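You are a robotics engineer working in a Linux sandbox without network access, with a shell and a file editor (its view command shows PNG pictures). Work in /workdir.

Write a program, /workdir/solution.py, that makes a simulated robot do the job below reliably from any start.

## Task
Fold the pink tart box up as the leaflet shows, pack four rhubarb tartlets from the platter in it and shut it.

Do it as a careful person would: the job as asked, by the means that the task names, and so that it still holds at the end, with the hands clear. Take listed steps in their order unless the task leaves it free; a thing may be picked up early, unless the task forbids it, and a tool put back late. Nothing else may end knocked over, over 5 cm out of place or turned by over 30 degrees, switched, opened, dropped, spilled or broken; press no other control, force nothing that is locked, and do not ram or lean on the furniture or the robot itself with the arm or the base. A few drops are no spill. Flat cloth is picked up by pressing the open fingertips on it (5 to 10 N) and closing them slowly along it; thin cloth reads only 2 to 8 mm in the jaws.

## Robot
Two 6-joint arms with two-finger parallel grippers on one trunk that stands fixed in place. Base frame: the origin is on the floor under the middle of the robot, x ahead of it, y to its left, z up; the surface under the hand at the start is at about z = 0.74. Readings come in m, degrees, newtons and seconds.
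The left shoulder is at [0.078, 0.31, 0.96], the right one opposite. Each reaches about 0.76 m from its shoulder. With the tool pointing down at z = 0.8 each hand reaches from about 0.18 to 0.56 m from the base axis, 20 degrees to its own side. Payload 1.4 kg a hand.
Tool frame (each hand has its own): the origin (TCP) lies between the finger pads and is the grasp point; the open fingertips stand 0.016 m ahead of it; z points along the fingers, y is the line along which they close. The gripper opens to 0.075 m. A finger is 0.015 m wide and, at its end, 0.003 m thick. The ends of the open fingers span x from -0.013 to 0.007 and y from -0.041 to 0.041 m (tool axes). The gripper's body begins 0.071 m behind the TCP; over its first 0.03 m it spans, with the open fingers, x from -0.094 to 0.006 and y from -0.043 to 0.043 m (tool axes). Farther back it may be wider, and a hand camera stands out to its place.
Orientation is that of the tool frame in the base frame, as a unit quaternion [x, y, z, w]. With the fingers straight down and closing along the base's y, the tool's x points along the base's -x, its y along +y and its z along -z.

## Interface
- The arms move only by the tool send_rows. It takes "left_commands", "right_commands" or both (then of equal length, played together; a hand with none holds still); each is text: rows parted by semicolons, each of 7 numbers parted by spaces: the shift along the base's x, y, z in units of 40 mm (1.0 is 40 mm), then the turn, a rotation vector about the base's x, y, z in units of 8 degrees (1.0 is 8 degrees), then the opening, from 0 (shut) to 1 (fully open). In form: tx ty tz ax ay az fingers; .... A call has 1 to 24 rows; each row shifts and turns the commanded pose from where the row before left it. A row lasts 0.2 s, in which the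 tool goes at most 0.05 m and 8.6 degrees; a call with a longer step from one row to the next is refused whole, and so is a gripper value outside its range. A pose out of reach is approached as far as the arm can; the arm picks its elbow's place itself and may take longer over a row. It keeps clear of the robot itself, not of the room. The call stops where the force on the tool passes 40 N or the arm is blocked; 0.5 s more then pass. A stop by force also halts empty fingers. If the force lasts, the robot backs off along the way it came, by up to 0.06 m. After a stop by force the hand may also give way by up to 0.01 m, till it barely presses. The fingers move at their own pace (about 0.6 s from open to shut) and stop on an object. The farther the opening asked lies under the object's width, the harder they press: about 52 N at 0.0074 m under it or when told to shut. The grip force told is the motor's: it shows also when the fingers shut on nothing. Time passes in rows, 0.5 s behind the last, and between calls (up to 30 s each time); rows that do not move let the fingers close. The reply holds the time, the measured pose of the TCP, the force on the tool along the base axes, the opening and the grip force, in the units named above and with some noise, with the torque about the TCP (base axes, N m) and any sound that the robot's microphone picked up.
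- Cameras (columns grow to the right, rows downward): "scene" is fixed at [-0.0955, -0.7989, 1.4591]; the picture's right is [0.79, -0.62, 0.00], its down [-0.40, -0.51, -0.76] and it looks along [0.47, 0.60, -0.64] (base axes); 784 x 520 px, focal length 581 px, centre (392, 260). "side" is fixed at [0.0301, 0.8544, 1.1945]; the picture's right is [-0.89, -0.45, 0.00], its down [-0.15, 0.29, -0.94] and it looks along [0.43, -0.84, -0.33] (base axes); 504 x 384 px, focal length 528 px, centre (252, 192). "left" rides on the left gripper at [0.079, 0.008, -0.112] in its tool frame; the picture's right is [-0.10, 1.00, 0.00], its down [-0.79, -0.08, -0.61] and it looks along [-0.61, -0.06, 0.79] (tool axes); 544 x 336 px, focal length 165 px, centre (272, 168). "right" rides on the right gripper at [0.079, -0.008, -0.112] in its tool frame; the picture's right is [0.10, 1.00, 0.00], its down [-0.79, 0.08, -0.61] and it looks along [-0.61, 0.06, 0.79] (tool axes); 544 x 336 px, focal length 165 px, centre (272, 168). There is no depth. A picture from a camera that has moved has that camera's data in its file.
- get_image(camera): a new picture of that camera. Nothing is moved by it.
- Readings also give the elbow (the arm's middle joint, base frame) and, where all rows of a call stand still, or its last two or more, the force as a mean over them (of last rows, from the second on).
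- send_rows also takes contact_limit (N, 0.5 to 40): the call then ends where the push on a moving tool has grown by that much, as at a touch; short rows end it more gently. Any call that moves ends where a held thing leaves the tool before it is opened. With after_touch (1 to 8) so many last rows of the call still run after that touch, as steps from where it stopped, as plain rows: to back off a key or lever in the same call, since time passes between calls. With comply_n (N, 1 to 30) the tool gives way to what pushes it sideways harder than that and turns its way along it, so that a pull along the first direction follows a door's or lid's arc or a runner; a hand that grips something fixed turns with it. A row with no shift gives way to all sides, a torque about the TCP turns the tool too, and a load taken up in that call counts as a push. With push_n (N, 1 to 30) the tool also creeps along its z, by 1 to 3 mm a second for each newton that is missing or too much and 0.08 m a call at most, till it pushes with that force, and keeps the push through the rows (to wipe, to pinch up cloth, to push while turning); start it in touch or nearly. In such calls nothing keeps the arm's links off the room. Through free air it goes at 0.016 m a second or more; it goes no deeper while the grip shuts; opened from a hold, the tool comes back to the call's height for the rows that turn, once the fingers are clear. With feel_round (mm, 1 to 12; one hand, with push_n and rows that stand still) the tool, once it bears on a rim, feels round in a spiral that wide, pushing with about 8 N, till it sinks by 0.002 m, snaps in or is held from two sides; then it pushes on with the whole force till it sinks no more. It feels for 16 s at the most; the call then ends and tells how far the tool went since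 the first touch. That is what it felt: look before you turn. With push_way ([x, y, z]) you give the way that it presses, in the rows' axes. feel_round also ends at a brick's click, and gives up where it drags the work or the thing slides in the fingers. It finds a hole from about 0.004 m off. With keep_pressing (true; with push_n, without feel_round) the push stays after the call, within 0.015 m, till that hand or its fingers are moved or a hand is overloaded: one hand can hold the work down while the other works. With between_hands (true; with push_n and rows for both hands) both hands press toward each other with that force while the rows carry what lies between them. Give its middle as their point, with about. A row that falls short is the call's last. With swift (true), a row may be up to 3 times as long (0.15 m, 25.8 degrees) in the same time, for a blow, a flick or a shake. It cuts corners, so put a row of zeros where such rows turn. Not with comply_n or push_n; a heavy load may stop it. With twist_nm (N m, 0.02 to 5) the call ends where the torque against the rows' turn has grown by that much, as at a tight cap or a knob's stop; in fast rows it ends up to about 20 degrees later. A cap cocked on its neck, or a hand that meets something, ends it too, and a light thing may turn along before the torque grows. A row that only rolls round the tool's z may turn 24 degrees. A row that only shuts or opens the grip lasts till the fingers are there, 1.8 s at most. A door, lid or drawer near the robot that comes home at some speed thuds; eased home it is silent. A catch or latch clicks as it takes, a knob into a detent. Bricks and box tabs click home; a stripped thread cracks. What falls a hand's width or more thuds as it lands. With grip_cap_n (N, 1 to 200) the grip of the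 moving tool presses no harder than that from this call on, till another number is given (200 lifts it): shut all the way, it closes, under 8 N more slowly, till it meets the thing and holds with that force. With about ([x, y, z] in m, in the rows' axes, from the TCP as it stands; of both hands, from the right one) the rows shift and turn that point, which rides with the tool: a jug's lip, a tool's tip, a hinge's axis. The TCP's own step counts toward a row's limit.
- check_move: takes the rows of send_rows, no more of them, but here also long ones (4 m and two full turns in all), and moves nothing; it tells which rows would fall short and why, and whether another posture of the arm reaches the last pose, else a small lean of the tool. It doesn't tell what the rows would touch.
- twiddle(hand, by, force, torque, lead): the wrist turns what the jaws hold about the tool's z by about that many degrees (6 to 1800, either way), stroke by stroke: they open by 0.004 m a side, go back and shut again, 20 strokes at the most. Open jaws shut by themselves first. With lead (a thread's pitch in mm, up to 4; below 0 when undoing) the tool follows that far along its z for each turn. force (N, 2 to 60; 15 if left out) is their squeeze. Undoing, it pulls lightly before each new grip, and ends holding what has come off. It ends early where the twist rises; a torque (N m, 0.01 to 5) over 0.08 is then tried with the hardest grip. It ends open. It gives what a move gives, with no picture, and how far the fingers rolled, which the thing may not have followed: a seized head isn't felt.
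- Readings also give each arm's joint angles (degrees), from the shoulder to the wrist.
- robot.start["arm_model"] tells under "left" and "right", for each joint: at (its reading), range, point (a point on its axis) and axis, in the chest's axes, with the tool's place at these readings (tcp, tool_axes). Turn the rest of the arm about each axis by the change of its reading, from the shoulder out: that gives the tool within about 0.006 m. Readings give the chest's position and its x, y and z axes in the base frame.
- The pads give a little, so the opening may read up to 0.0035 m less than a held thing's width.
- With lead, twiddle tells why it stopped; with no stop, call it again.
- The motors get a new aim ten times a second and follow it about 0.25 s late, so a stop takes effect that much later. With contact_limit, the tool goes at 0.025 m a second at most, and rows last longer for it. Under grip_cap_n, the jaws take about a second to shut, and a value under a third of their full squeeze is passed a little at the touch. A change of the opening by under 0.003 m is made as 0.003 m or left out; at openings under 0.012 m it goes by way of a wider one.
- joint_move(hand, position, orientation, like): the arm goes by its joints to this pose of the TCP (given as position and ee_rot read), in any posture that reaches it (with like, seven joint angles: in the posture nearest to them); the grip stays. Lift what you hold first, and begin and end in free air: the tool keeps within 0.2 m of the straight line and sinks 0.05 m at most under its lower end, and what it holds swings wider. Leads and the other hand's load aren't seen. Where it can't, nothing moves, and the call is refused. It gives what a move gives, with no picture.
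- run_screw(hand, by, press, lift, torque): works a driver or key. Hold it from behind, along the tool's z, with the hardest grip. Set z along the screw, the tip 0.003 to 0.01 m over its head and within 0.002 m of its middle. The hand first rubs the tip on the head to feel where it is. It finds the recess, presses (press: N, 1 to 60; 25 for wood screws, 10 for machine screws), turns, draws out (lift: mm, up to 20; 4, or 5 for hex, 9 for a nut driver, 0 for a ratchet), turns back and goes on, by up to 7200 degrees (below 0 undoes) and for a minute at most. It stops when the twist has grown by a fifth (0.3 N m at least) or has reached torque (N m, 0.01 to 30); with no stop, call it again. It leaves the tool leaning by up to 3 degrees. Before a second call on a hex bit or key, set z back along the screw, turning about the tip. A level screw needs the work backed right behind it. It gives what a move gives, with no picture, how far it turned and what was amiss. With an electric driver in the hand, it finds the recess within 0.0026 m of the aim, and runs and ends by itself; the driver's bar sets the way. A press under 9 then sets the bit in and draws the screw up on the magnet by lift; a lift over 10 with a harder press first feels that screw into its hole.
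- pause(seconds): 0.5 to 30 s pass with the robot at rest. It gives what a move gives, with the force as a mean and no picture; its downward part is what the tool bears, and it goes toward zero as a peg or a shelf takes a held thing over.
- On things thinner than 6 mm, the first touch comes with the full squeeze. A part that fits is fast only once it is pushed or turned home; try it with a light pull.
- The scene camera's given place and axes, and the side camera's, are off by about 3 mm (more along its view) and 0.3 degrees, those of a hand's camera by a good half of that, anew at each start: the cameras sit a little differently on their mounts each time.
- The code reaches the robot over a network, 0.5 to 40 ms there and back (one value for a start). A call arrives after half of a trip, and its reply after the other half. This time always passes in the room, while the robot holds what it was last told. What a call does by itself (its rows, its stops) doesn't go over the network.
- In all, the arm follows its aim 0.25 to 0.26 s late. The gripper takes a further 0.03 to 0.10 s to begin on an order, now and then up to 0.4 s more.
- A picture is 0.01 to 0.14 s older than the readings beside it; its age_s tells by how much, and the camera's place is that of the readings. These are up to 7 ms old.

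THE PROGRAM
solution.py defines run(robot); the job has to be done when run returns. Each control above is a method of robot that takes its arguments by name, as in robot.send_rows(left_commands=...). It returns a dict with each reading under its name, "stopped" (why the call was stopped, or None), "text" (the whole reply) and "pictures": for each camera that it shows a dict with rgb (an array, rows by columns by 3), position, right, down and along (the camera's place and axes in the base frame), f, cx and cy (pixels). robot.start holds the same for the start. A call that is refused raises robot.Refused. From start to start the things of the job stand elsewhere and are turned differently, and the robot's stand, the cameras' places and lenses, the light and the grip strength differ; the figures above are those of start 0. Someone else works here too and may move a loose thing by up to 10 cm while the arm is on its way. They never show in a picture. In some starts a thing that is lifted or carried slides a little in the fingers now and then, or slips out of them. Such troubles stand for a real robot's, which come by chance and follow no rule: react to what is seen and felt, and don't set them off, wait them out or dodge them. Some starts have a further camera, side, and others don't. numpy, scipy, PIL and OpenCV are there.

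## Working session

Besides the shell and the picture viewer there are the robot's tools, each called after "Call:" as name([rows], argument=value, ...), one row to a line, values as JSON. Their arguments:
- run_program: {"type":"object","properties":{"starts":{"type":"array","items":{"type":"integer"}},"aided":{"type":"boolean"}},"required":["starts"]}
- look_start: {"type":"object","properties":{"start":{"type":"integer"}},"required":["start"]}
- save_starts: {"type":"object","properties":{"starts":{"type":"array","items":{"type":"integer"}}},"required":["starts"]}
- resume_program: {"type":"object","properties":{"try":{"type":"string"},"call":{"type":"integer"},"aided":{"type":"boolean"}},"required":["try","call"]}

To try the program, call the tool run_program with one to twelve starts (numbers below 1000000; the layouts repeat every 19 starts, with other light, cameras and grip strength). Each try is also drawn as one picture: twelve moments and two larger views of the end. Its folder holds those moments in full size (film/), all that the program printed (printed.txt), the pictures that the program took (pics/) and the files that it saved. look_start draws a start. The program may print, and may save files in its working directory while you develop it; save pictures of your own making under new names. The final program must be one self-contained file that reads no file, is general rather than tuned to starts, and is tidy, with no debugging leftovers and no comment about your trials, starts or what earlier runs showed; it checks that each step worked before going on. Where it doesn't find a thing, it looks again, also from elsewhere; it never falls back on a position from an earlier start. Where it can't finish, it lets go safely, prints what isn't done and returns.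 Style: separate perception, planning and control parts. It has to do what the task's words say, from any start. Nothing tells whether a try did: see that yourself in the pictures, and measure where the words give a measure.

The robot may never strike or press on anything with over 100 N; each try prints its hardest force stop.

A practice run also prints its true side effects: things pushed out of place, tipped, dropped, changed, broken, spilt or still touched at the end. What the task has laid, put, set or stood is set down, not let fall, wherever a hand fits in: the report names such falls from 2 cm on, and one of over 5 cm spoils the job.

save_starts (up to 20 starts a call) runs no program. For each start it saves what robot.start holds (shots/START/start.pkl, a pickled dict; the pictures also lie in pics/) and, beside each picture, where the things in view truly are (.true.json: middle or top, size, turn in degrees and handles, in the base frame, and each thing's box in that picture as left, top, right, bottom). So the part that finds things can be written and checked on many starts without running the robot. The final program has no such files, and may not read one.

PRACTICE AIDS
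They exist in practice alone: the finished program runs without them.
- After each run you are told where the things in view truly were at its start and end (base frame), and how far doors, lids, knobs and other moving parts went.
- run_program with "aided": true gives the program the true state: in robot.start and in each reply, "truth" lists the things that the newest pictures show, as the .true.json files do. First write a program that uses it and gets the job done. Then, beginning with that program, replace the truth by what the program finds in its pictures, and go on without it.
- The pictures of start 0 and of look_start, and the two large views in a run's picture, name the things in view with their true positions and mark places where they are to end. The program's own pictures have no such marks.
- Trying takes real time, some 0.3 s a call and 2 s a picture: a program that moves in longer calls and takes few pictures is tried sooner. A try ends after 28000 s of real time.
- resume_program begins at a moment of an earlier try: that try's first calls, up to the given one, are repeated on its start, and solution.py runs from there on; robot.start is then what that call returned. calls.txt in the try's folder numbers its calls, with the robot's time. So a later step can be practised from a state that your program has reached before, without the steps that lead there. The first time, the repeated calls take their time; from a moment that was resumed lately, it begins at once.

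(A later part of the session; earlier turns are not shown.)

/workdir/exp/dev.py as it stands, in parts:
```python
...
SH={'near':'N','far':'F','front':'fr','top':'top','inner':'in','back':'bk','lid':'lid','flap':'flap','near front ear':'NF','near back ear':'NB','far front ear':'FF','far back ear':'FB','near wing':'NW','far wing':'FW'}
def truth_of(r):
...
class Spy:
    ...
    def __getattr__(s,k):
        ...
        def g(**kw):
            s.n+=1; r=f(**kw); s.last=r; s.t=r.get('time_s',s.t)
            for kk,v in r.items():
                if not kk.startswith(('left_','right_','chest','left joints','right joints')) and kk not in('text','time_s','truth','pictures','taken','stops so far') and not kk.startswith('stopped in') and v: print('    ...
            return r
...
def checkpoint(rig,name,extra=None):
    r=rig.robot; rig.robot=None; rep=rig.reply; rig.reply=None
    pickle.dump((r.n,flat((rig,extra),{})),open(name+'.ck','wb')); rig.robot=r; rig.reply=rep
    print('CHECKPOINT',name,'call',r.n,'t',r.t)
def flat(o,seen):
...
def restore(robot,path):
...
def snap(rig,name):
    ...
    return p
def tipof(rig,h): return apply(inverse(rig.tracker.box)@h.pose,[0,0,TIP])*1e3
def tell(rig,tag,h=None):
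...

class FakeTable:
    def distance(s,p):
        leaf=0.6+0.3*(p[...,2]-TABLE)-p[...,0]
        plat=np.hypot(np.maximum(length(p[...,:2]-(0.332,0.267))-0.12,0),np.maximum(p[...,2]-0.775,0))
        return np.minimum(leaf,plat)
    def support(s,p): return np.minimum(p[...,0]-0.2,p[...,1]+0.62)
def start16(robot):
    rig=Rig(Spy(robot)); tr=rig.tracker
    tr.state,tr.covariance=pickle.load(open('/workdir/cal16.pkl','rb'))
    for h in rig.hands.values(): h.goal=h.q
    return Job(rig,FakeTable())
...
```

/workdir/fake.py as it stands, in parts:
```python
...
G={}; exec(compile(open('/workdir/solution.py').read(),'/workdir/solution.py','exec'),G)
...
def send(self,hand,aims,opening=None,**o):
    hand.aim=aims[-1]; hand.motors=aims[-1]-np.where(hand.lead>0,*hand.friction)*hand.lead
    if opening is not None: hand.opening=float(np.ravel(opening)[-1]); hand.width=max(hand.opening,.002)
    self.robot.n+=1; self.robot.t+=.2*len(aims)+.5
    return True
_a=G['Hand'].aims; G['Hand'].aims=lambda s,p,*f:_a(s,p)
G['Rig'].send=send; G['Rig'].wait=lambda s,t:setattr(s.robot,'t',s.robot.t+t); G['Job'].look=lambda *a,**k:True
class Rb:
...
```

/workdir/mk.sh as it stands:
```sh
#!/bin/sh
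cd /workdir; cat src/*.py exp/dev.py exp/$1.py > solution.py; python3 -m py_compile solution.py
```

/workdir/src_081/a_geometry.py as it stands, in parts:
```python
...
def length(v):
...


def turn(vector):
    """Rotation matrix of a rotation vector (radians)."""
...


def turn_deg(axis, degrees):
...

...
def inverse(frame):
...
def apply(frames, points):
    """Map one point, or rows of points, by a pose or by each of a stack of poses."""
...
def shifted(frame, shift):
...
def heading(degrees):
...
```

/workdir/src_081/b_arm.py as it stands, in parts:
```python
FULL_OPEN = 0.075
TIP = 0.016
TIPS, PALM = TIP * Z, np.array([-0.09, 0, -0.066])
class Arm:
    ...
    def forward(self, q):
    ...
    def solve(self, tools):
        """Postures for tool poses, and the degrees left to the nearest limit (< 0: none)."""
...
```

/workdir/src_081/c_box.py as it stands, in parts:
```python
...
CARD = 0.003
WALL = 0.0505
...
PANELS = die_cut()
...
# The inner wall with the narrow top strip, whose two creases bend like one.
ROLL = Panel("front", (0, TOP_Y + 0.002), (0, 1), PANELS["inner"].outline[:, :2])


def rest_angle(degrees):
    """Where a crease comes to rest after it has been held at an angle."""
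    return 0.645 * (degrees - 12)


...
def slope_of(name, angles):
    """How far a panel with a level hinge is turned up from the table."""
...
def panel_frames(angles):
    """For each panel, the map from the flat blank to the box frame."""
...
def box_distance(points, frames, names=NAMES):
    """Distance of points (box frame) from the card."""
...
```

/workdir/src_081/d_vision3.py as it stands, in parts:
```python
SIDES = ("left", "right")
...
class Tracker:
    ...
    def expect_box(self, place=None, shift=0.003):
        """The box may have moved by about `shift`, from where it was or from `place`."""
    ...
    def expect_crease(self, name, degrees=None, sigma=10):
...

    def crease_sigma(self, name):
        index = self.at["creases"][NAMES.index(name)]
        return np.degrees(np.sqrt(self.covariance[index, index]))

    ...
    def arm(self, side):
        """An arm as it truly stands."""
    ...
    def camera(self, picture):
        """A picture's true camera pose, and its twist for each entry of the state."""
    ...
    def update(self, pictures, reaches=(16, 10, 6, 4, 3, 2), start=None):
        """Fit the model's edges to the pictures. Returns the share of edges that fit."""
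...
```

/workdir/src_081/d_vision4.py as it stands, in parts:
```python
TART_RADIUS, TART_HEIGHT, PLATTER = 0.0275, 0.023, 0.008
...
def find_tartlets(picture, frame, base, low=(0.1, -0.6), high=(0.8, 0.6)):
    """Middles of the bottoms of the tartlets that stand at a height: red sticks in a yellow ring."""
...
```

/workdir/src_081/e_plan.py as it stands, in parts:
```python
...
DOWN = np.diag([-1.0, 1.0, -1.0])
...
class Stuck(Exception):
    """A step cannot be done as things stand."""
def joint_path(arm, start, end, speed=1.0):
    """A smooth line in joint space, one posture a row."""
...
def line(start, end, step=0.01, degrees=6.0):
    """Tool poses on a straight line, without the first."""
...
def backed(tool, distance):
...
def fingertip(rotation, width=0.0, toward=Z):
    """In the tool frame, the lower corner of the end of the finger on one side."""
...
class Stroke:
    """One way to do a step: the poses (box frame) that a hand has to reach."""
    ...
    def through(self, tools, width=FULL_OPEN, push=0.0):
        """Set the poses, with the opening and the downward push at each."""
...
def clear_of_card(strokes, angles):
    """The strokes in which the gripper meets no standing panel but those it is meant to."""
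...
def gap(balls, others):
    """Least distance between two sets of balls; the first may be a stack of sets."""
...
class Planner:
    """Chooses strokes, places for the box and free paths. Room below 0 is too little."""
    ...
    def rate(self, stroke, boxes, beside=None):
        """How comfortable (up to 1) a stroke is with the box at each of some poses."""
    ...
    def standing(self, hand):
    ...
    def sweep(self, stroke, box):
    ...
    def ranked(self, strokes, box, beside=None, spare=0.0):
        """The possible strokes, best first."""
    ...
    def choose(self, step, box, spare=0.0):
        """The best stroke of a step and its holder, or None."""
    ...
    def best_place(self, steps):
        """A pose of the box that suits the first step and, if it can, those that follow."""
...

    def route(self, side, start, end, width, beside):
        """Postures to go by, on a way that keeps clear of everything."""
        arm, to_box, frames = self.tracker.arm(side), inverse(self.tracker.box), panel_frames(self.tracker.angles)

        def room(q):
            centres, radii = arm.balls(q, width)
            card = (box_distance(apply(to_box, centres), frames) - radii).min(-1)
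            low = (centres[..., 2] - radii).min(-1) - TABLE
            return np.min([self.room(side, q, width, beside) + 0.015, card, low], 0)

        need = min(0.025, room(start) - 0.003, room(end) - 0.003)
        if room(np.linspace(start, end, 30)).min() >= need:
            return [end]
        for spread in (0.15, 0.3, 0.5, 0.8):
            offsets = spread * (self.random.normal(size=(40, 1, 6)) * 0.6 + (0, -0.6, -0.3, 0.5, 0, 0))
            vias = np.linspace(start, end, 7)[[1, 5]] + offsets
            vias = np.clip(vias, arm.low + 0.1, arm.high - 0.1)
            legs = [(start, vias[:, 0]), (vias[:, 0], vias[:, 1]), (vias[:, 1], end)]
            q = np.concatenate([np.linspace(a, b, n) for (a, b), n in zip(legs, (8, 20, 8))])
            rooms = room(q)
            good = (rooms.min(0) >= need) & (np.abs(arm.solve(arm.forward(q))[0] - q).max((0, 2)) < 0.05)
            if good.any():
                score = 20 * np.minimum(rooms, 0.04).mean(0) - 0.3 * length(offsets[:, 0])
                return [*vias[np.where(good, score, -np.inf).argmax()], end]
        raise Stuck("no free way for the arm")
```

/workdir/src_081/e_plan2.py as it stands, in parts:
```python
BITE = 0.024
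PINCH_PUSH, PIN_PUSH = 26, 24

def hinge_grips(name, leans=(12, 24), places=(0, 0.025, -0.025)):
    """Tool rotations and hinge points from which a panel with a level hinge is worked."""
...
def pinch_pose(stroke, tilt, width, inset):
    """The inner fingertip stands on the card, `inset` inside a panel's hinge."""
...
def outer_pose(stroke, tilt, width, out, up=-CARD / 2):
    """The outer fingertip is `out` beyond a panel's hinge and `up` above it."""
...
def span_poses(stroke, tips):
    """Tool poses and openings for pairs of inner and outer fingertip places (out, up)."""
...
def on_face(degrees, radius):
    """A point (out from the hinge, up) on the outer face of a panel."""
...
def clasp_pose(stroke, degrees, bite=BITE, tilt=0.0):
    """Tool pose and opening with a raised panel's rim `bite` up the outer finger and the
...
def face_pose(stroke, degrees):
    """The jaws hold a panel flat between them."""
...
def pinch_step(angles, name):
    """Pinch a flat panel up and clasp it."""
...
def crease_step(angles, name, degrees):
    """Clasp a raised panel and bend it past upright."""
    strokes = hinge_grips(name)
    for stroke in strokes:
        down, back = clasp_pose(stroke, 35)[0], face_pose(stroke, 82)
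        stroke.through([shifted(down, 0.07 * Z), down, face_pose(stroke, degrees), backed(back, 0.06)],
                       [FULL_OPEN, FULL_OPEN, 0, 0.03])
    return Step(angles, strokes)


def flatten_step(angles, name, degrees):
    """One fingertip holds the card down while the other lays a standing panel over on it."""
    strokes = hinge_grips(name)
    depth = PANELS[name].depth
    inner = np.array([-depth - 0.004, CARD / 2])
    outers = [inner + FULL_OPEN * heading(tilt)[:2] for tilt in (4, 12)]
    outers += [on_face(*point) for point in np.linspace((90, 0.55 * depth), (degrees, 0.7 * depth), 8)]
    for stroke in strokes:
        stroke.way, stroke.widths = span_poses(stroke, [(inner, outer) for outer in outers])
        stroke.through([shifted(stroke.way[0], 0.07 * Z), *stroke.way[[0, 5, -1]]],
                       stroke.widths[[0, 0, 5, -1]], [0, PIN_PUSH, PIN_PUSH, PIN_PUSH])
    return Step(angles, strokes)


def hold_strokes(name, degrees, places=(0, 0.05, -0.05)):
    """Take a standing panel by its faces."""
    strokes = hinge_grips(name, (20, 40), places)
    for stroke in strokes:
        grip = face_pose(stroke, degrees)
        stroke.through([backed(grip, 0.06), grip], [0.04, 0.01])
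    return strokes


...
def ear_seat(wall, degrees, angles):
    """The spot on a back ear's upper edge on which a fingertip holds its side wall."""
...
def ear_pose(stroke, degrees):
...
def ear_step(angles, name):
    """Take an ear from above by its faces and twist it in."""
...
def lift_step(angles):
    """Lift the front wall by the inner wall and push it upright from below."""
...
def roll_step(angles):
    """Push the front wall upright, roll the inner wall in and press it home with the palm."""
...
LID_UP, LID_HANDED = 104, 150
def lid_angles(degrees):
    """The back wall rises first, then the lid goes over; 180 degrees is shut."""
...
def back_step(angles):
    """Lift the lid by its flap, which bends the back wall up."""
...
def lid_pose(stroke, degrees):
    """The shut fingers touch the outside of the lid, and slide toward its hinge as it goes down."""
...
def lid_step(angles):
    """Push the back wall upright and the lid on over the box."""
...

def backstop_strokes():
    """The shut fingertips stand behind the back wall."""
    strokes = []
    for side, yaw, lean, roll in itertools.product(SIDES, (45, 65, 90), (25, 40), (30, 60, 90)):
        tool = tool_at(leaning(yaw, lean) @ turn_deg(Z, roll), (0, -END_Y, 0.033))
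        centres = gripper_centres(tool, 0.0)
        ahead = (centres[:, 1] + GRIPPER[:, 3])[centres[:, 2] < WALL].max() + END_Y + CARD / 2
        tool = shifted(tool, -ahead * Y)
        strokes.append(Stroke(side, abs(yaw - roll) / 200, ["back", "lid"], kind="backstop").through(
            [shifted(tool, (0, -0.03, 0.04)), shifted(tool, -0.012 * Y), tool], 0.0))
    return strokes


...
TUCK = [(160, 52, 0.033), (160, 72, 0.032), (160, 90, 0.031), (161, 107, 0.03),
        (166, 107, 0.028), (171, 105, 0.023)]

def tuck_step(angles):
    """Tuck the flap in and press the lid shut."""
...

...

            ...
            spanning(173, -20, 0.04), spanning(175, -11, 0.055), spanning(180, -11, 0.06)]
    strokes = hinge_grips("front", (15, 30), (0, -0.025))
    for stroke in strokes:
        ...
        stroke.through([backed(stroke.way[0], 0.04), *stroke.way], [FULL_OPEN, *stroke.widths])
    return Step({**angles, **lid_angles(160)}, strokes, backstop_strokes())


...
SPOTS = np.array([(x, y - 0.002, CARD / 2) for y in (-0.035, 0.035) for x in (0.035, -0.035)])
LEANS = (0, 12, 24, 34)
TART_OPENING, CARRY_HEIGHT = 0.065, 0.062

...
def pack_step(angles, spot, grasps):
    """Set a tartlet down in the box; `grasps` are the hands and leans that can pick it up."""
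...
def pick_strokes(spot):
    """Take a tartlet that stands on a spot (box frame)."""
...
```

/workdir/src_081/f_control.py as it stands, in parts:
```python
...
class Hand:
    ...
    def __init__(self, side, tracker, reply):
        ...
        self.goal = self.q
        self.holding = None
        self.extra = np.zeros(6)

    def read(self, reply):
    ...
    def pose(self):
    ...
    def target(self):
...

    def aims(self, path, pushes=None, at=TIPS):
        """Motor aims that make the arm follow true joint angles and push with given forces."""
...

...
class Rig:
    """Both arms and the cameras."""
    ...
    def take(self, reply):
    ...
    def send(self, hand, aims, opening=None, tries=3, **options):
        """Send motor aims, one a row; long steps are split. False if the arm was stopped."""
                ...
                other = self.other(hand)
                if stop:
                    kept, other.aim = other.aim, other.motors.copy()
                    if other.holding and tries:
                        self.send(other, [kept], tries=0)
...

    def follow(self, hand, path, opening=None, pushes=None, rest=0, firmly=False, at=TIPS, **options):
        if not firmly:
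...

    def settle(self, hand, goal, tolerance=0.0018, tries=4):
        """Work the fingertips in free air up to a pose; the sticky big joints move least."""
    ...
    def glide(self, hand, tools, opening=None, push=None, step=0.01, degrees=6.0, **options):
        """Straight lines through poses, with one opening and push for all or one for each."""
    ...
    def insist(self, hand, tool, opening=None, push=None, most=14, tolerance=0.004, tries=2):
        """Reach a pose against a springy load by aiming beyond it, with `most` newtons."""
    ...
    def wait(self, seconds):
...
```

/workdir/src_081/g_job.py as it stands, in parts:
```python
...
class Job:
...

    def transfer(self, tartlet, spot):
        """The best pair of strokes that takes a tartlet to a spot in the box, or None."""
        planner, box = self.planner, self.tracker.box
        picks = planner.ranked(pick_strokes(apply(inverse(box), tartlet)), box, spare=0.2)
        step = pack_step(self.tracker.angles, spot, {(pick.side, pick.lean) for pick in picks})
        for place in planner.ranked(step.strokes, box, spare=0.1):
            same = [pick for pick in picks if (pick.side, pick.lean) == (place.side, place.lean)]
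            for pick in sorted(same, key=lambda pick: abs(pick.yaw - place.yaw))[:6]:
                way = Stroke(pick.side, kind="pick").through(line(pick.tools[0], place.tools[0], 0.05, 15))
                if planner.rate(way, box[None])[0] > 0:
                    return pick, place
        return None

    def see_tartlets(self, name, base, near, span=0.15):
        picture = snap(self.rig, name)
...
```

```bash
cd /workdir && rm src/g_job.py && cat > src/g_moves.py <<'E'
SET_TIME = 3.5  # seconds that a crease takes to set


class Moves:
    """Free travel, and the small motions that the steps are made of."""

    def __init__(self, rig, eyes, planner):
        self.rig, self.eyes, self.planner, self.tracker = rig, eyes, planner, rig.tracker

    def travel(self, hand, tool, opening=None):
        other = self.rig.other(hand)
        if hand.adrift and not other.holding:
            self.rig.anchor(hand)
        end, margin = hand.arm.solve(tool)
        if margin < -2:
            raise Stuck(f"the {hand.side} hand does not reach")
        width = max(hand.width, opening or 0)
        stops = self.planner.route(hand.side, hand.goal, end, width, self.planner.standing(other))
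        path = [q for a, b in zip([hand.goal, *stops], stops) for q in joint_path(hand.arm, a, b)]
        if not self.rig.follow(hand, path, opening):
            raise Stuck(f"the {hand.side} arm was stopped")

    def park(self, hand):
        outward = np.sign(hand.model.points[0, 1]) * 25
        spot = hand.model.points[0] + 0.24 * heading(outward) + 0.06 * Z
        if length(hand.pose[:3, 3] - spot) > 0.03:
            self.travel(hand, pose(turn_deg(Z, outward) @ DOWN, spot))

    def reach(self, stroke, opening=FULL_OPEN):
        """Bring a hand to the first pose of its stroke, with the other arm out of the way."""
        hand = self.rig.hands[stroke.side]
        other = self.rig.other(hand)
        balls = other.arm.balls(other.q, other.width)
        if not other.holding and gap(balls, self.planner.sweep(stroke, self.tracker.box)[0]) < 0.08:
            self.park(other)
        self.travel(hand, self.tracker.box @ stroke.tools[0], opening)
        return hand

    def begin(self, stroke, opening=FULL_OPEN):
        """Reach for a stroke, and see from there that the box is still where it was."""
        hand, before = self.reach(stroke, opening), self.tracker["place"]
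        self.eyes.look(hand.side)
        if length((self.tracker["place"] - before) * (1, 1, 0.15)) > 0.02:
            raise Stuck("the box has been moved")
        return hand

    def press(self, hand, tool, force, sideways=0, tolerance=0.0025):
        """Set the fingertips down at a pose and lean on them."""
        rig = self.rig
        rig.glide(hand, shifted(tool, 0.008 * Z), step=0.015)
        rig.settle(hand, shifted(tool, 0.007 * Z), tolerance)
        rig.glide(hand, shifted(tool, -0.003 * Z), step=0.006, grip_cap_n=200)
        if not rig.glide(hand, [hand.pose] * 3, push=[-0.45 * force * Z, -0.8 * force * Z, sideways - force * Z]):
            raise Stuck("the push was stopped")

    def let_off(self, hand):
        """Ease a push before lifting, so that the hand does not spring."""
        here, hand.holding = hand.pose, None
        self.rig.glide(hand, here, push=-3 * Z, rest=1)
        self.rig.glide(hand, [shifted(here, 0.006 * Z), shifted(here, 0.075 * Z)], step=0.02)

    def let_go(self, hand, opening=GAPE):
        hand.holding = None
        self.rig.glide(hand, [hand.target] * 2 + [backed(hand.target, 0.07)], opening, step=0.02)

    def seize(self, hand, tool):
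        """Take a panel by its faces."""
        self.rig.glide(hand, tool, step=0.015)
        if hand.lag(tool) > 0.012:
            raise Stuck("a finger has landed on the card")
        self.rig.grip(hand, 0.0, grip_cap_n=200)
        self.check_grip(hand)

    @staticmethod
    def check_grip(hand):
        if hand.width < 0.0008:
            raise Stuck("the jaws are empty")

    def carried(self, hand, grip):
        """The box has gone along with a hand that had the pose `grip` in the box frame."""
        rotation = hand.pose[:3, :3] @ grip[:3, :3].T
        rotation = turn(Z * np.arctan2(rotation[1, 0] - rotation[0, 1], rotation[0, 0] + rotation[1, 1]))
        self.box_at(pose(rotation, apply(hand.pose, TIPS) - rotation @ apply(grip, TIPS)))

    def box_at(self, box):
        self.tracker.expect_box([*box[:2, 3], np.arctan2(box[1, 0], box[0, 0])], 0.005)

    def clasp(self, hand, stroke, rest, degrees, force):
        """Shut the jaws on a slanting panel, which stands it up. Returns their way."""
        rig, panel, box = self.rig, stroke.panel, self.tracker.box
        bite = min(BITE, panel.depth * np.sin(np.radians(rest)) - CARD)
        first = box @ clasp_pose(stroke, rest, bite)[0]
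        rig.glide(hand, [shifted(hand.target, 0.008 * Z), shifted(first, 0.008 * Z), first], FULL_OPEN,
                  np.outer([0, 0, bite < BITE], -3 * Z), degrees=8)
        slants = np.linspace(1 / np.tan(np.radians(rest)), 1 / np.tan(np.radians(degrees)), 7)
        way = [clasp_pose(stroke, np.degrees(np.arctan2(1, slant)), bite) for slant in slants]
        tools, widths = map(np.array, zip(*way))
        rig.glide(hand, box @ tools, np.where(widths > 0.011, widths - 0.004, 0), -force * Z,
                  step=0.02, rest=1, grip_cap_n=200)
        self.check_grip(hand)
        self.carried(hand, tools[-1])
        return tools, widths

    def move_box(self, goal):
        """Slide the box toward a pose by one of its side walls."""
        planner, box, angles = self.planner, self.tracker.box, self.tracker.angles
        way = np.array(line(box, goal, 0.02, 6))
        strokes = [s for name in ("near", "far") if angles[name] > 20 for s in hold_strokes(name, 86)]
        strokes = planner.ranked(clear_of_card(strokes, angles), box)
        reaches = [(np.minimum.accumulate(planner.rate(s, way)) > 0).sum() for s in strokes]
        if not any(reaches):
            raise Stuck("no hand can slide the box")
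        stroke, goal = strokes[np.argmax(reaches)], way[max(reaches) - 1]
        self.park(self.rig.other(self.rig.hands[stroke.side]))
        if angles[stroke.name] < 70:
            hand = self.begin(stroke)
            self.clasp(hand, stroke, angles[stroke.name], 90, 2)
        else:
            hand = self.begin(stroke, GAPE)
            self.seize(hand, self.tracker.box @ face_pose(stroke, (angles[stroke.name] + 88) / 2))
        grip = inverse(self.tracker.box) @ hand.pose
        self.rig.glide(hand, [box @ grip for box in line(self.tracker.box, goal, 0.015, 4)], push=-2 * Z, step=0.04)
        self.carried(hand, grip)
        self.let_go(hand)
        self.eyes.look(hand.side)

    def hold(self, stroke):
        """Steady the box by one of its panels, or by standing on it."""
        if stroke.kind == "straddle":
            return self.square_up(stroke)
        hand = self.begin(stroke, stroke.width[0])
        tool = self.tracker.box @ stroke.tools[1]
        if stroke.kind == "pin":
            self.press(hand, tool, stroke.push[1], tolerance=0.005)
        else:
            self.seize(hand, tool)
            self.rig.glide(hand, tool, push=-2.5 * Z)
        hand.holding = stroke
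        return hand

    def square_up(self, stroke):
        """One hand holds a side wall upright till the other stands on both back ears."""
        rig, planner, tracker = self.rig, self.planner, self.tracker
        grips = [s for wall in ("near", "far") for s in hold_strokes(wall, 91, (0.065, 0.04)) if s.side != stroke.side]
        grips = planner.ranked(clear_of_card(grips, tracker.angles), tracker.box, planner.sweep(stroke, tracker.box))
        if not grips:
            raise Stuck("no hand reaches a side wall")
        helper = self.hold(grips[0])
        tracker.expect_crease(grips[0].name, 90, 2)
        hand = self.begin(stroke)
        box, angles, loose = tracker.box, tracker.angles, "near" if grips[0].name == "far" else "far"
        tools = [box @ shifted(stroke.tools[1], ear_seat(loose, a, angles) - ear_seat(loose, 92, angles))
                 for a in np.linspace(angles[loose], 92, 4)]
        rig.glide(hand, shifted(tools[0], 0.008 * Z), step=0.015)
        rig.settle(hand, shifted(tools[0], 0.007 * Z), 0.0025)
        rig.glide(hand, tools, push=-2 * Z, step=0.005, rest=1)
        rig.glide(hand, [hand.pose] * 2, push=np.outer((0.5, 1), -stroke.push[1] * Z))
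        if hand.pose[2, 3] < tools[-1][2, 3] - 0.012:
            raise Stuck("the fingertips have missed the back ears")
        hand.holding = stroke
        tracker.expect_creases({"near": 91, "far": 91}, 2)
        self.let_go(helper)
        return hand

    def release(self):
        for hand in self.rig.hands.values():
            if hand.holding:
                (self.let_off if hand.holding.push.any() else self.let_go)(hand)
                self.eyes.look(hand.side)

    def withdraw(self):
        """Stop pushing, let go and back both hands out of the box, the working hand first."""
        rig, to_box, frames = self.rig, inverse(self.tracker.box), panel_frames(self.tracker.angles)
        for hand in sorted(rig.hands.values(), key=lambda hand: bool(hand.holding)):
            tips = apply(to_box @ hand.pose, TIPS)
            if hand.holding or min(tips[2] - WALL, box_distance(tips, frames)) < 0.02:
                rig.follow(hand, [hand.q] * 2)
                self.let_go(hand, max(hand.width + 0.008, GAPE))
        for hand in rig.hands.values():
            if hand.adrift:
                rig.anchor(hand)

    def prepare(self, step, later=()):
        """Get the box to where a step can be done and have it steadied. Returns the stroke."""
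        planner, tracker = self.planner, self.tracker
        for hand in self.rig.hands.values():
            if hand.holding and any(np.allclose(h.tools, hand.holding.tools, atol=0.1) for h in step.holders or []):
                strokes = [s for s in step.strokes if s.side != hand.side]
                for stroke in planner.ranked(strokes, tracker.box, planner.standing(hand)):
                    return stroke
        self.release()
        for _ in range(4):
            choice = planner.choose(step, tracker.box, 0.1)
            if choice:
                if choice[1]:
                    self.hold(choice[1])
                return choice[0]
            later = list(later)
            self.move_box(planner.best_place([step, *later]))
        raise Stuck("the hands do not reach")


E
cat > src/h_folds.py <<'E'
class Folds(Moves):
    """The motions that fold the box."""

    def raise_panel(self, stroke):
        """Lift a panel off the table: squeeze it from rim to hinge, tilt the hand and clasp it."""
        rig, panel, hand = self.rig, stroke.panel, self.begin(stroke)
        box, width = self.tracker.box, panel.depth + 0.003
        outward = box[:3, :3] @ panel.outward
        self.press(hand, box @ outer_pose(stroke, -2.2, FULL_OPEN, panel.depth + 0.008), PINCH_PUSH, -3 * outward)
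        self.tracker.doubt(stroke.name)
        widths = np.arange(width - 0.0025, FULL_OPEN - 0.003, 0.0031)[::-1]
        if not rig.send(hand, [hand.aim] * len(widths), widths):
            raise Stuck("the squeeze was stopped")
        tip = apply(inverse(box) @ hand.pose, fingertip(stroke.rotation, hand.width, panel.outward))
        box = shifted(box, ((tip - panel.pivot) @ panel.outward - panel.depth) * outward)
        rig.glide(hand, [box @ pinch_pose(stroke, t, width, 0.003) for t in np.arange(0, stroke.tilt + 1, 3)],
                  push=-PINCH_PUSH * Z - 3 * outward)
        rig.glide(hand, box @ pinch_pose(stroke, stroke.tilt, width + 0.01, 0), width + 0.01, -4 * Z, rest=1)
        self.box_at(box)
        tools, widths = self.clasp(hand, stroke, 13, 70, 4)
        rig.glide(hand, self.tracker.box @ tools[[-2, -3]], widths[[-2, -3]], step=0.008)
        rig.glide(hand, [hand.target] * 2 + [self.tracker.box @ stroke.tools[0]], FULL_OPEN, step=0.02)
        self.see(hand, {stroke.name: 28})

    def see(self, hand, expected):
        self.tracker.expect_creases(expected, 6)
        self.eyes.look(hand.side)

    def crease(self, stroke):
        """Clasp a raised panel, bend it past upright and hold it there."""
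        rig, hand, rest = self.rig, self.begin(stroke), rest_angle(stroke.degrees)

        def bend(start, end):
            angles = np.linspace(start, end, 2 + int(abs(end - start) / 7))[1:]
            rig.glide(hand, [self.tracker.box @ face_pose(stroke, a) for a in angles], push=-4 * Z, degrees=8, rest=1)
            self.check_grip(hand)

        self.tracker.doubt(stroke.name)
        self.clasp(hand, stroke, min(slope_of(stroke.name, self.tracker.angles), 80), 90, 2)
        bend(90, stroke.degrees)
        rig.wait(SET_TIME)
        back = max(78, rest + 4)
        bend(stroke.degrees, back)
        self.carried(hand, face_pose(stroke, back))
        self.let_go(hand)
        self.see(hand, {"top": 5, "inner": rest - 8} if stroke.name == "inner" else {stroke.name: rest})

    def flatten(self, stroke):
        rig, hand = self.rig, self.begin(stroke)
        self.press(hand, self.tracker.box @ stroke.way[0], PIN_PUSH)
        self.tracker.doubt(stroke.name)
        box = self.tracker.box
        way = shifted(box, apply(hand.pose, TIPS) - apply(box @ stroke.way[0], TIPS)) @ stroke.way
        rig.glide(hand, way[1:], stroke.widths[1:], -PIN_PUSH * Z, degrees=8, rest=1)
        rig.wait(SET_TIME)
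        rig.glide(hand, way[-3::-2], stroke.widths[-3::-2], -PIN_PUSH * Z, degrees=8, rest=1)
        self.let_off(hand)
        self.see(hand, {stroke.name: rest_angle(stroke.degrees) - 3})

    def fold_ear(self, stroke):
        rig, name, hand = self.rig, stroke.name, self.begin(stroke, 0.04)
        box, angles, grip = self.tracker.box, self.tracker.angles, stroke.tools[1]
        slant = 0.036 * np.radians(stroke.upright - angles[stroke.wall]) * PANELS[stroke.wall].outward
        self.tracker.doubt(name)
        rig.glide(hand, box @ shifted(grip, slant), step=0.015)
        rig.glide(hand, [hand.target, box @ grip], 0.0, rest=2, grip_cap_n=200)
        self.check_grip(hand)
        rest = rest_angle(stroke.degrees)
        there, back = (np.arange(stroke.degrees, end, -7.5) for end in (max(angles[name], -12), rest))
        rig.glide(hand, [box @ ear_pose(stroke, a) for a in there[::-1]], degrees=8.2, rest=1)
        rig.wait(SET_TIME)
        self.check_grip(hand)
        rig.glide(hand, [box @ ear_pose(stroke, a) for a in back], degrees=8.2, rest=1)
        self.let_go(hand)
        self.see(hand, {name: rest - 2})

    def swing(self, hand, stroke, tilt, radius, lift):
        """Push the half-raised front wall upright with the outer fingertip, harder if it lags."""
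        box, panel, angles = self.tracker.box, stroke.panel, np.linspace(45, 90, 7)
        for force in (4, 6, 8):
            tools = [box @ outer_pose(stroke, tilt, hand.width, *on_face(a, radius)) for a in angles]
            pushes = [force * box[:3, :3] @ turn_deg(panel.axis, a) @ Z * (1, 1, lift) for a in angles]
            self.rig.glide(hand, tools, push=pushes, rest=1)
            tip = apply(inverse(box) @ hand.pose, fingertip(stroke.rotation, hand.width, Y)) - panel.pivot
            reached, angles = np.degrees(np.arctan2(tip[2], tip[1] - CARD / 2)), [90, 90]
            if reached > 84:
                break
        return reached

    def lift_front(self, stroke):
        """Lift the front wall by the inner wall, then push it upright from below."""
        rig, tracker, hand = self.rig, self.tracker, self.begin(stroke, 0.04)
        if tracker.angles["front"] < 12:
            way = tracker.box @ stroke.lift
            self.seize(hand, way[1])
            tracker.doubt("front")
            for tool in way[2:-2]:
                rig.insist(hand, tool)
            rig.wait(SET_TIME)
            self.check_grip(hand)
            rig.glide(hand, way[-2], rest=1)
            rig.glide(hand, way[[-2, -2, -1]], GAPE, step=0.02)
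            self.see(hand, {"front": 20, "inner": tracker.angles["inner"]})
        way = tracker.box @ stroke.shove
        tracker.doubt("front")
        rig.glide(hand, way[:2], FULL_OPEN, step=0.02, degrees=8)
        rig.settle(hand, way[1], 0.003)
        rig.glide(hand, way[2], step=0.008)
        rig.glide(hand, way[3], push=2.5 * Z, step=0.008)
        reached = self.swing(hand, stroke, -45, 0.04, lift=1)
        rig.wait(SET_TIME)
        rig.glide(hand, way[-2:], step=0.015)
        self.see(hand, {"front": rest_angle(reached), "inner": tracker.angles["inner"]})

    def roll_in(self, stroke):
        """Push the front wall upright, roll the inner wall in and press its tabs home."""
        rig, hand = self.rig, self.begin(stroke)
        box, raised = self.tracker.box, 0
        self.tracker.doubt("front", "inner")
        rig.glide(hand, box @ stroke.shove[1], step=0.015)
        rig.settle(hand, box @ stroke.shove[1], 0.003)
        self.swing(hand, stroke, -52, 0.037, lift=0)
        rig.heard = ""
        for tool, width, down in zip(box @ stroke.roll, stroke.widths, (0, 3, 5, 7, 9, 12)):
            raised += 0.6 * (hand.target[2, 3] - raised - hand.pose[2, 3])
            rig.glide(hand, shifted(tool, raised * Z), [width], -4 * box[:3, 1] - down * Z,
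                      step=0.005, degrees=3, rest=1, grip_cap_n=200)
        rig.grip(hand, 0.0)
        if not 0.002 < hand.width < 0.015:
            raise Stuck("the inner wall has not gone down")
        clicks = self.seat(hand, stroke)
        rig.glide(hand, hand.pose, GAPE, rest=1)
        rig.glide(hand, box @ stroke.away, 0.04, step=0.02)
        if not clicks:
            raise Stuck("the tabs have not clicked")
        self.tracker.expect_creases(LOCKED, 2)
        self.eyes.look(hand.side)

    def seat(self, hand, stroke):
        """Press the roll down with the palm while the jaws work its tabs over the slots."""
        rig, box = self.rig, self.tracker.box
        rig.glide(hand, box @ stroke.seat, 0.016, np.outer((0, 3, 8), -Z) - 2 * box[:3, 1], degrees=4, rest=1, at=PALM)
        self.let_off(rig.other(hand))
        rig.grip(hand, 0.0)
        widths = [0] * 3 + [0.012, 0.012, 0.006] * 3 + [0.012] * 3
        for force in (28, 31, 34, 34):
            pushes = [force / 2] + [force] * (len(widths) - 3) + [force / 2 + 3, 6]
            rig.follow(hand, [hand.q] * len(widths), widths, np.outer(pushes, -Z), at=PALM)
            if rig.heard.count("click") >= 2:
                break
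        return rig.heard.count("click")

    def lift_back(self, stroke):
        rig, hand = self.rig, self.begin(stroke, 0.04)
        way = self.tracker.box @ stroke.tools
        self.seize(hand, way[1])
        self.tracker.doubt("back")
        rig.glide(hand, way[2:-3], step=0.025)
        rig.wait(SET_TIME)
        rig.glide(hand, way[-3:-1], step=0.025, rest=1)
        self.let_go(hand, 0.05)
        self.see(hand, {"back": 22, "lid": 0, "flap": self.tracker.angles["flap"]})

    def push_lid(self, hand, stroke, start, end):
        tools = [self.tracker.box @ lid_pose(stroke, a) for a in np.linspace(start, end, 2 + int(abs(end - start) / 5))]
        self.rig.glide(hand, tools, step=0.02, rest=1)
        if end > start and hand.lag(tools[-1]) > 0.015:
            self.rig.glide(hand, tools[::-1], step=0.02)
            self.tracker.doubt("back", "lid")
            raise Stuck("something is in the way of the lid")
        self.tracker.expect_creases(lid_angles(end), 3)

    def raise_back(self, stroke):
        hand = self.begin(stroke, 0.0)
        self.push_lid(hand, stroke, slope_of("lid", self.tracker.angles) - 3, LID_UP)
        self.rig.wait(SET_TIME)
        self.push_lid(hand, stroke, LID_UP, 35)
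        self.let_go(hand, 0.0)
        self.see(hand, {"back": 40, "lid": 4})

    def shut_lid(self, stroke):
        """One hand brings the lid over and then backs the box; the other tucks the flap in."""
        rig, tracker = self.rig, self.tracker
        strokes = self.planner.choose(tuck_step(tracker.angles, stroke.side), tracker.box)
        if not strokes:
            raise Stuck("no hand reaches the flap")
        pusher = self.begin(stroke, 0.0)
        self.push_lid(pusher, stroke, slope_of("lid", tracker.angles) - 3, LID_UP)
        self.release()
        self.park(rig.other(pusher))
        self.push_lid(pusher, stroke, LID_UP, LID_HANDED)
        pusher.holding = stroke
        self.tuck(*strokes)

    def tuck(self, stroke, backstop):
        rig, tracker, hand = self.rig, self.tracker, self.begin(stroke)
        other = rig.other(hand)
        rig.glide(hand, tracker.box @ stroke.way[:2], push=-0.7 * Z, rest=1)
        tracker.expect_creases(lid_angles(TUCK[0][0]), 2)
        hand.holding = stroke
        self.let_go(other, 0.0)
        self.begin(backstop, 0.0)
        box = tracker.box
        rig.glide(other, box @ backstop.tools[1:], rest=1)
        hand.holding, other.holding = None, backstop
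        tracker.doubt("lid", "flap")
        pushes = [(0, 1), (0, 1), (1, 1), (2, 1), (3, 1), (3, 2), (3, 2), (0, 3), (0, 4), (0, 8)]
        for tool, width, (inward, down) in zip(box @ stroke.way[2:], stroke.widths[2:], pushes):
            rig.glide(hand, tool, [width], -inward * box[:3, 1] - down * Z, step=0.005, degrees=4, rest=1)
        self.let_off(hand)
        self.let_go(other, 0.0)
        self.see(hand, {"back": 90, "lid": 89, "flap": 90})


E
cat > src/i_job.py <<'E'
class Packing(Moves):
    """The motions that bring a tartlet into the box."""

    def pack(self, tartlet, pick, place):
        rig = self.rig
        self.park(rig.other(rig.hands[pick.side]))
        hand = self.reach(pick)
        seen = self.eyes.tartlets_near(hand.side, tartlet)
        if len(seen) == 0 or length(seen[0] - tartlet) > 0.02:
            raise Stuck("the tartlet is not where it was")
        above, down = (shifted(tool, seen[0] - tartlet) for tool in self.tracker.box @ pick.tools)
        rig.glide(hand, [shifted(down, 0.025 * Z), down], step=0.012)
        rig.settle(hand, down, 0.003, 2)
        rig.grip(hand, 0.0, grip_cap_n=4)
        arrived = rig.glide(hand, above, step=0.015) and rig.glide(hand, self.tracker.box @ place.tools[0], step=0.03)
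        if hand.width < TART_RADIUS:
            raise Stuck("the tartlet is not in the jaws")
        if arrived:
            self.eyes.look(hand.side)
            above, down = self.tracker.box @ place.tools
        rig.glide(hand, [above, shifted(down, -0.002 * Z)], step=0.01, rest=1)
        rig.glide(hand, [hand.target] * 2 + [above], TART_OPENING, step=0.015)


class Unfinished(Exception):
    """A step has failed in all its tries."""


class Job:
    """The steps of the leaflet in their order, each repeated until its result is seen."""
    EARS = ["near back ear", "far back ear", "far front ear", "near front ear"]

    def __init__(self, rig, eyes, table):
        self.rig, self.eyes, self.tracker = rig, eyes, rig.tracker
        self.planner = Planner(self.tracker, table)
        self.folds, self.packing = Folds(rig, eyes, self.planner), Packing(rig, eyes, self.planner)

    @property
    def angles(self):
        return self.tracker.angles

    def achieve(self, what, done, action, tries=4):
        for _ in range(tries):
            if done():
                return
            try:
                action()
            except (Stuck, self.rig.robot.Refused) as reason:
                print(f"{what}: {reason}")
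                self.folds.withdraw()
                self.eyes.look("left", "right", "scene")
        if not done():
            raise Unfinished(what)

    def fold_panel(self, name, degrees):
        folds = self.folds

        def action():
            if slope_of(name, self.angles) < 16:
                folds.raise_panel(folds.prepare(pinch_step(self.angles, name)))
            folds.crease(folds.prepare(crease_step(self.angles, name, degrees)))

        self.achieve(f"folding the {name} panel", lambda: slope_of(name, self.angles) > rest_angle(degrees) - 12, action)

    def fold_sides(self):
        def out_of_reach(name):
            return not self.planner.choose(pinch_step(self.angles, name), self.tracker.box, 0.1)

        for name in sorted(("near", "far"), key=out_of_reach):
            self.fold_panel(name, 135)
        self.fold_panel("inner", 120)

    def fold_ears(self):
        for k, name in enumerate(self.EARS):
            def action():
                later = (ear_step(self.angles, other) for other in self.EARS[k + 1:])
                self.folds.fold_ear(self.folds.prepare(ear_step(self.angles, name), later))

            self.achieve(f"folding the {name}", lambda: self.angles[name] > (84 if "back" in name else 70), action)

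    def fold_front(self):
        folds = self.folds

        def action():
            if self.angles["front"] < 40:
                folds.lift_front(folds.prepare(lift_step(self.angles), [roll_step({**self.angles, "front": 50})]))
            folds.roll_in(folds.prepare(roll_step(self.angles)))

        self.achieve("locking the front wall", lambda: self.angles["front"] > 80, action)

    def fold_lid(self):
        folds = self.folds
        for name in ("near wing", "far wing"):
            self.fold_panel(name, 100)
            self.achieve(f"folding the {name}", lambda: self.angles[name] > 85,
                         lambda: folds.flatten(folds.prepare(flatten_step(self.angles, name, 161))))
        self.fold_panel("flap", 110)

    def fold_back(self):
        folds = self.folds

        def action():
            later = [lid_step({**self.angles, "back": 21, "lid": 0}), tuck_step(self.angles)]
            if slope_of("lid", self.angles) < 15:
                folds.lift_back(folds.prepare(back_step(self.angles), later))
            folds.raise_back(folds.prepare(lid_step(self.angles), later[1:]))
            folds.release()

        self.achieve("raising the back wall", lambda: self.angles["back"] > 31, action)

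    def shut(self):
        folds = self.folds
        self.achieve("shutting the lid", lambda: slope_of("lid", self.angles) > 172,
                     lambda: folds.shut_lid(folds.prepare(lid_step(self.angles), [tuck_step(self.angles)])))


E
python3 - <<'E'
import re
def sub(f,*pairs):
    s=open(f).read()
    for a,b in pairs:
        assert a in s,(f,a)
        s=s.replace(a,b)
    open(f,'w').write(s)
open('/workdir/ed.py','w').write('''def sub(f,*pairs):
    s=open(f).read()
    for a,b in pairs:
        assert a in s,(f,a)
        s=s.replace(a,b)
    open(f,'w').write(s)
def between(f,a,b,new):
    s=open(f).read(); i=s.index(a); j=s.index(b,i) if b else len(s)
    open(f,'w').write(s[:i]+new+s[j:])
''')
sub('src/c_box.py',("\n\ndef rest_angle","\nLOCKED = {\"near\": 89, \"far\": 89, \"front\": 90, \"top\": 86, \"inner\": 93, \"near front ear\": 90, \"far front ear\": 90}\n\n\ndef rest_angle"))
sub('src/c_box.py',("outline[:, :2])\n\nLOCKED","outline[:, :2])\nLOCKED"))
sub('src/d_vision3.py',("    def crease_sigma",'''    def expect_creases(self, angles, sigma):
        for name, degrees in angles.items():
            self.expect_crease(name, degrees, sigma)

    def doubt(self, *names):
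        """These creases are being worked on and may end at any angle."""
        self.expect_creases({name: None for name in names}, 40)

    def crease_sigma'''))
sub('src/e_plan2.py',("BITE = 0.024\n","BITE, GAPE = 0.024, 0.032\n"),
 ("        down, back = clasp_pose","        stroke.degrees = degrees\n        down, back = clasp_pose"),
 ("        stroke.way, stroke.widths = span_poses(stroke, [(inner, outer) for","        stroke.degrees = degrees\n        stroke.way, stroke.widths = span_poses(stroke, [(inner, outer) for"),
 ("grip], [0.04, 0.01])","grip], [GAPE, 0.01])"),
 ("def tuck_step(angles):","def tuck_step(angles, backing=\"right\"):"),
 ("strokes, backstop_strokes())","strokes, backstop_strokes(backing))"),
 ("def backstop_strokes():","def backstop_strokes(side):"),
 ("for side, yaw, lean, roll in itertools.product(SIDES, (45, 65, 90)","for yaw, lean, roll in itertools.product((45, 65, 90)"),
 ('''    strokes = hinge_grips("front", (15, 30), (0, -0.025))''','''    strokes = [stroke for stroke in hinge_grips("front", (15, 30), (0, -0.025)) if stroke.side != backing]'''),
 ("0.065, 0.062","0.065, 0.068"))
sub('src/e_plan.py',("    def route(self",'''    def transfer(self, tartlet, spot):
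        """The best pair of strokes that takes a tartlet to a spot in the box, or None."""
        box = self.tracker.box
        picks = self.ranked(pick_strokes(apply(inverse(box), tartlet)), box, spare=0.2)
        step = pack_step(self.tracker.angles, spot, {(pick.side, pick.lean) for pick in picks})
        for place in self.ranked(step.strokes, box, spare=0.1):
            same = [pick for pick in picks if (pick.side, pick.lean) == (place.side, place.lean)]
            for pick in sorted(same, key=lambda pick: abs(pick.yaw - place.yaw))[:6]:
                way = Stroke(pick.side, kind="pick").through(line(pick.tools[0], place.tools[0], 0.05, 15))
                if self.rate(way, box[None])[0] > 0:
                    return pick, place
        return None

    def route(self'''))
sub('src/f_control.py',("        self.holding = None\n","        self.holding = None\n        self.adrift = False\n"),
 ("    def aims(self, path",'''    def lag(self, tool):
        """How far the fingertips are from those of a tool pose."""
        return length(apply(self.pose, TIPS) - apply(tool, TIPS))

    def aims(self, path'''),
 ("                if stop:\n","                if stop:\n                    hand.adrift |= \"force\" in stop\n"),
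 ("    def follow(self",'''    def anchor(self, hand):
        """After a stop by force the commanded pose is not known; a joint move sets it anew."""
        tool = hand.model.forward(hand.motors)
        hand.aim, hand.adrift = hand.motors.copy(), False
        self.take(self.robot.joint_move(
            hand=hand.side, position=tool[:3, 3].tolist(),
            orientation=Rotation.from_matrix(tool[:3, :3]).as_quat().tolist(),
            like=np.insert(np.degrees(hand.motors), 2, 0).tolist()))
        hand.goal = hand.q

    def follow(self'''))
s=open('exp/dev.py').read()
a=s.index('def tipof'); b=s.index('class FakeTable'); s=s[:a]+s[b:]
a=s.index('def start16'); s=s[:a]+'''class TruthEyes:
    def __init__(s,rig): s.rig=rig
    def look(s,*names):
        rig=s.rig; ps=[]; tr=rig.tracker
        for n in names:
            ps.append(snap(rig,n))
            for k,v in truth_of(rig.robot.last)[1].items(): tr.expect_crease(k,v,0.5)
        b=truth_of(rig.robot.last)[0]
        tr.expect_box([b[0]-.003,b[1],np.radians(b[3]-.5)] if b else None,0.003); keep=tr.state.copy(),tr.covariance.copy(); f=tr.update(ps)
        if f<0.4: tr.state,tr.covariance=keep
        log(rig.robot.n,f'look {names} {f:.2f}')
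    def tartlets_near(s,name,near,span=0.15):
        picture=snap(s.rig,name)
        found=find_tartlets(picture,s.rig.tracker.camera(picture)[0],near[2],near-span,near+span)
        return found[np.argsort(length(found-near))]
def start16(robot):
    rig=Rig(Spy(robot)); tr=rig.tracker
    tr.state,tr.covariance=pickle.load(open('/workdir/cal16.pkl','rb'))
    for h in rig.hands.values(): h.goal=h.q
    DEV['job']=Job(rig,TruthEyes(rig),FakeTable()); return DEV['job']
DEV={'seen':{},'shown':{}}
def log(*a):
    with open('trace.txt','a') as f: print(*a,file=f)
I=lambda v:','.join(str(round(x)) for x in v)
def changes(rig,key,tol=1.5):
    b,a=truth_of(rig.robot.last); old=DEV[key]; ch={k:v for k,v in a.items() if abs(v-old.get(k,0))>tol}; old.update(ch)
    db='' if not b else I(np.r_[apply(inverse(rig.tracker.box),np.array(b[:3]))[:2]*1e3,b[3]-np.degrees(rig.tracker['place'][2])])+(f' tilt{b[4]}' if b[4]>1 else '')
    return ' '.join([f'b{db}']+[f'{SH[k]}={v:.0f}' for k,v in ch.items()])
import sys
def _traced(name):
    f=getattr(Rig,name)
    def g(rig,h,*a,**k):
        r=f(rig,h,*a,**k); fr=sys._getframe(1)
        if not isinstance(fr.f_locals.get('self'),Rig):
            B=inverse(rig.tracker.box); T=B@h.pose
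            log(rig.robot.n,fr.f_code.co_name[:9],h.side[0],I(apply(T,(-.0035,0,TIP))*1e3),'d'+I((apply(T,TIPS)-apply(B@h.target,TIPS))*1e3),f"w{h.width*1e3:.1f} F{I(h.force)} g{rig.reply[h.side+'_grasp_force']:.0f}",changes(rig,'seen'),'FAIL' if r is False and name!='insist' else '')
            if fr.f_code.co_name in DEV.get('film',()): snap(rig,DEV.get('cam') or h.side)
        return r
    setattr(Rig,name,g)
for _n in ('glide','follow','grip','send','settle','insist','anchor'): _traced(_n)
def _told(cls,name):
    f=getattr(cls,name)
    def g(m,*a,**k):
        s=next((x for x in a if isinstance(x,Stroke)),None)
        tag=name+(f" {getattr(s,'name',s.kind)} {s.side[0]}{s.cost:.1f}" if s else '')
        if name in DEV.get('ck',()): DEV['job'].args=a; ck(DEV['job'],name+str(m.rig.robot.n))
        log('==',m.rig.robot.n,tag,I(m.tracker['place']*(1e3,1e3,57.3)))
        try: return f(m,*a,**k)
        finally:
            if name!='hold': print(m.rig.robot.n,tag,changes(m.rig,'shown',2.5))
    setattr(cls,name,g)
for _n in ('move_box','hold'): _told(Moves,_n)
for _n in ('raise_panel','crease','flatten','fold_ear','lift_front','roll_in','lift_back','raise_back','shut_lid','tuck'): _told(Folds,_n)
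_told(Packing,'pack')
def ck(job,name):
    job.planner.random=None; checkpoint(job.rig,name,job); job.planner.random=np.random.default_rng(0)
def back(robot,path):
    rig,job=restore(robot,'/workdir/runs/'+path+'.ck'); job.planner.random=np.random.default_rng(0); DEV['job']=job; return job
'''
s=s.replace("and v: print('   !',s.n,kk[:30],str(v).replace('stopped in ','')[:60])","and v: log('   !',s.n,kk[:30],str(v).replace('stopped in ','')[:200])")
s=s.replace("print('CHECKPOINT',name,'call',r.n,'t',r.t)","print('CK',name,r.n,round(r.t))")
open('exp/dev.py','w').write(s)
sub('fake.py',("G['Job'].look=lambda *a,**k:True","G['TruthEyes'].look=lambda *a,**k:True; G['TruthEyes'].tartlets_near=lambda s,n,t:np.array([t]); G['Folds'].seat=lambda s,h,k:(s.let_off(s.rig.other(h)),2)[1]"),("hand.width=max(hand.opening,.002)","hand.width=max(hand.opening,.048 if o.get('grip_cap_n')==4 else .003)"))
E
cat > exp/e31.py <<'E'
def run(robot):
    job=start16(robot); rig=job.rig
    job.eyes.look('left','right')
    for n in ('fold_sides','fold_ears','fold_front','fold_lid','fold_back'):
        getattr(job,n)(); ck(job,n)
    T=[(0.37,0.319),(0.386,0.232),(0.294,0.215),(0.278,0.302)]
    for t,sp in zip(T,SPOTS):
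        t=np.r_[t,.748]; job.packing.pack(t,*job.planner.transfer(t,sp))
    ck(job,'packed'); DEV.update(ck=['tuck'],film=['tuck'],cam='side')
    job.shut(); rig.wait(5); snap(rig,'side'); print(changes(rig,'shown',.1))
E
./mk.sh e31 && python3 fake.py | tail -50
```

```text
11 raise_panel near r0.1 b
18 crease near l0.1 b
30 raise_panel far r0.1 b
37 crease far l0.1 b
42 move_box b
54 raise_panel inner r0.1 b
60 crease inner r0.1 b
CK fold_sides 60 151
71 fold_ear near back ear r0.0 b
77 fold_ear far back ear r0.0 b
84 move_box b
95 fold_ear far front ear r0.3 b
102 move_box b
112 fold_ear near front ear r0.2 b
CK fold_ears 112 292
130 lift_front inner l0.0 b
138 move_box b
162 roll_in front l0.1 b
CK fold_front 162 396
173 raise_panel near wing r0.0 b
179 crease near wing r0.0 b
187 flatten near wing r0.1 b
198 raise_panel far wing r0.1 b
205 crease far wing r0.3 b
213 flatten far wing r0.0 b
224 raise_panel flap r0.1 b
230 crease flap r0.0 b
CK fold_lid 230 550
240 lift_back flap r0.1 b
244 raise_back grip r0.3 b
CK fold_back 245 595
251 pack pick l0.0 bTraceback (most recent call last):
  File "/workdir/fake.py", line 17, in <module>
    t=time.time(); G['run'](Rb()); print('cpu',round(time.time()-t,1))
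                   ~~~~~~~~^^^^^^
  File "/workdir/solution.py", line 2180, in run
    t=np.r_[t,.748]; job.packing.pack(t,*job.planner.transfer(t,sp))
                     ~~~~~~~~~~~~~~~~^^^^^^^^^^^^^^^^^^^^^^^^^^^^^^^
  File "/workdir/solution.py", line 2162, in g
    try: return f(m,*a,**k)
                ~^^^^^^^^^^
  File "/workdir/solution.py", line 1959, in pack
    raise Stuck("the tartlet is not in the jaws")
Stuck: the tartlet is not in the jaws
```

```bash
cd /workdir && python3 - <<'E'
from ed import *
sub('fake.py',("    if opening is not None: hand.opening","    hand.cap=o.get('grip_cap_n',getattr(hand,'cap',200))\n    if opening is not None: hand.opening"),("o.get('grip_cap_n')==4","hand.cap==4"))
E
./mk.sh e31 && python3 fake.py | tail -12
```

```text
244 raise_back grip r0.3 b
CK fold_back 245 595
253 pack pick l0.0 b
260 pack pick l0.0 b
267 pack pick l0.0 b
274 pack pick l0.0 b
CK packed 274 667
CK tuck283 283 691
313 tuck front l0.0 b
313 shut_lid grip r0.1 b
b
cpu 15.7
```

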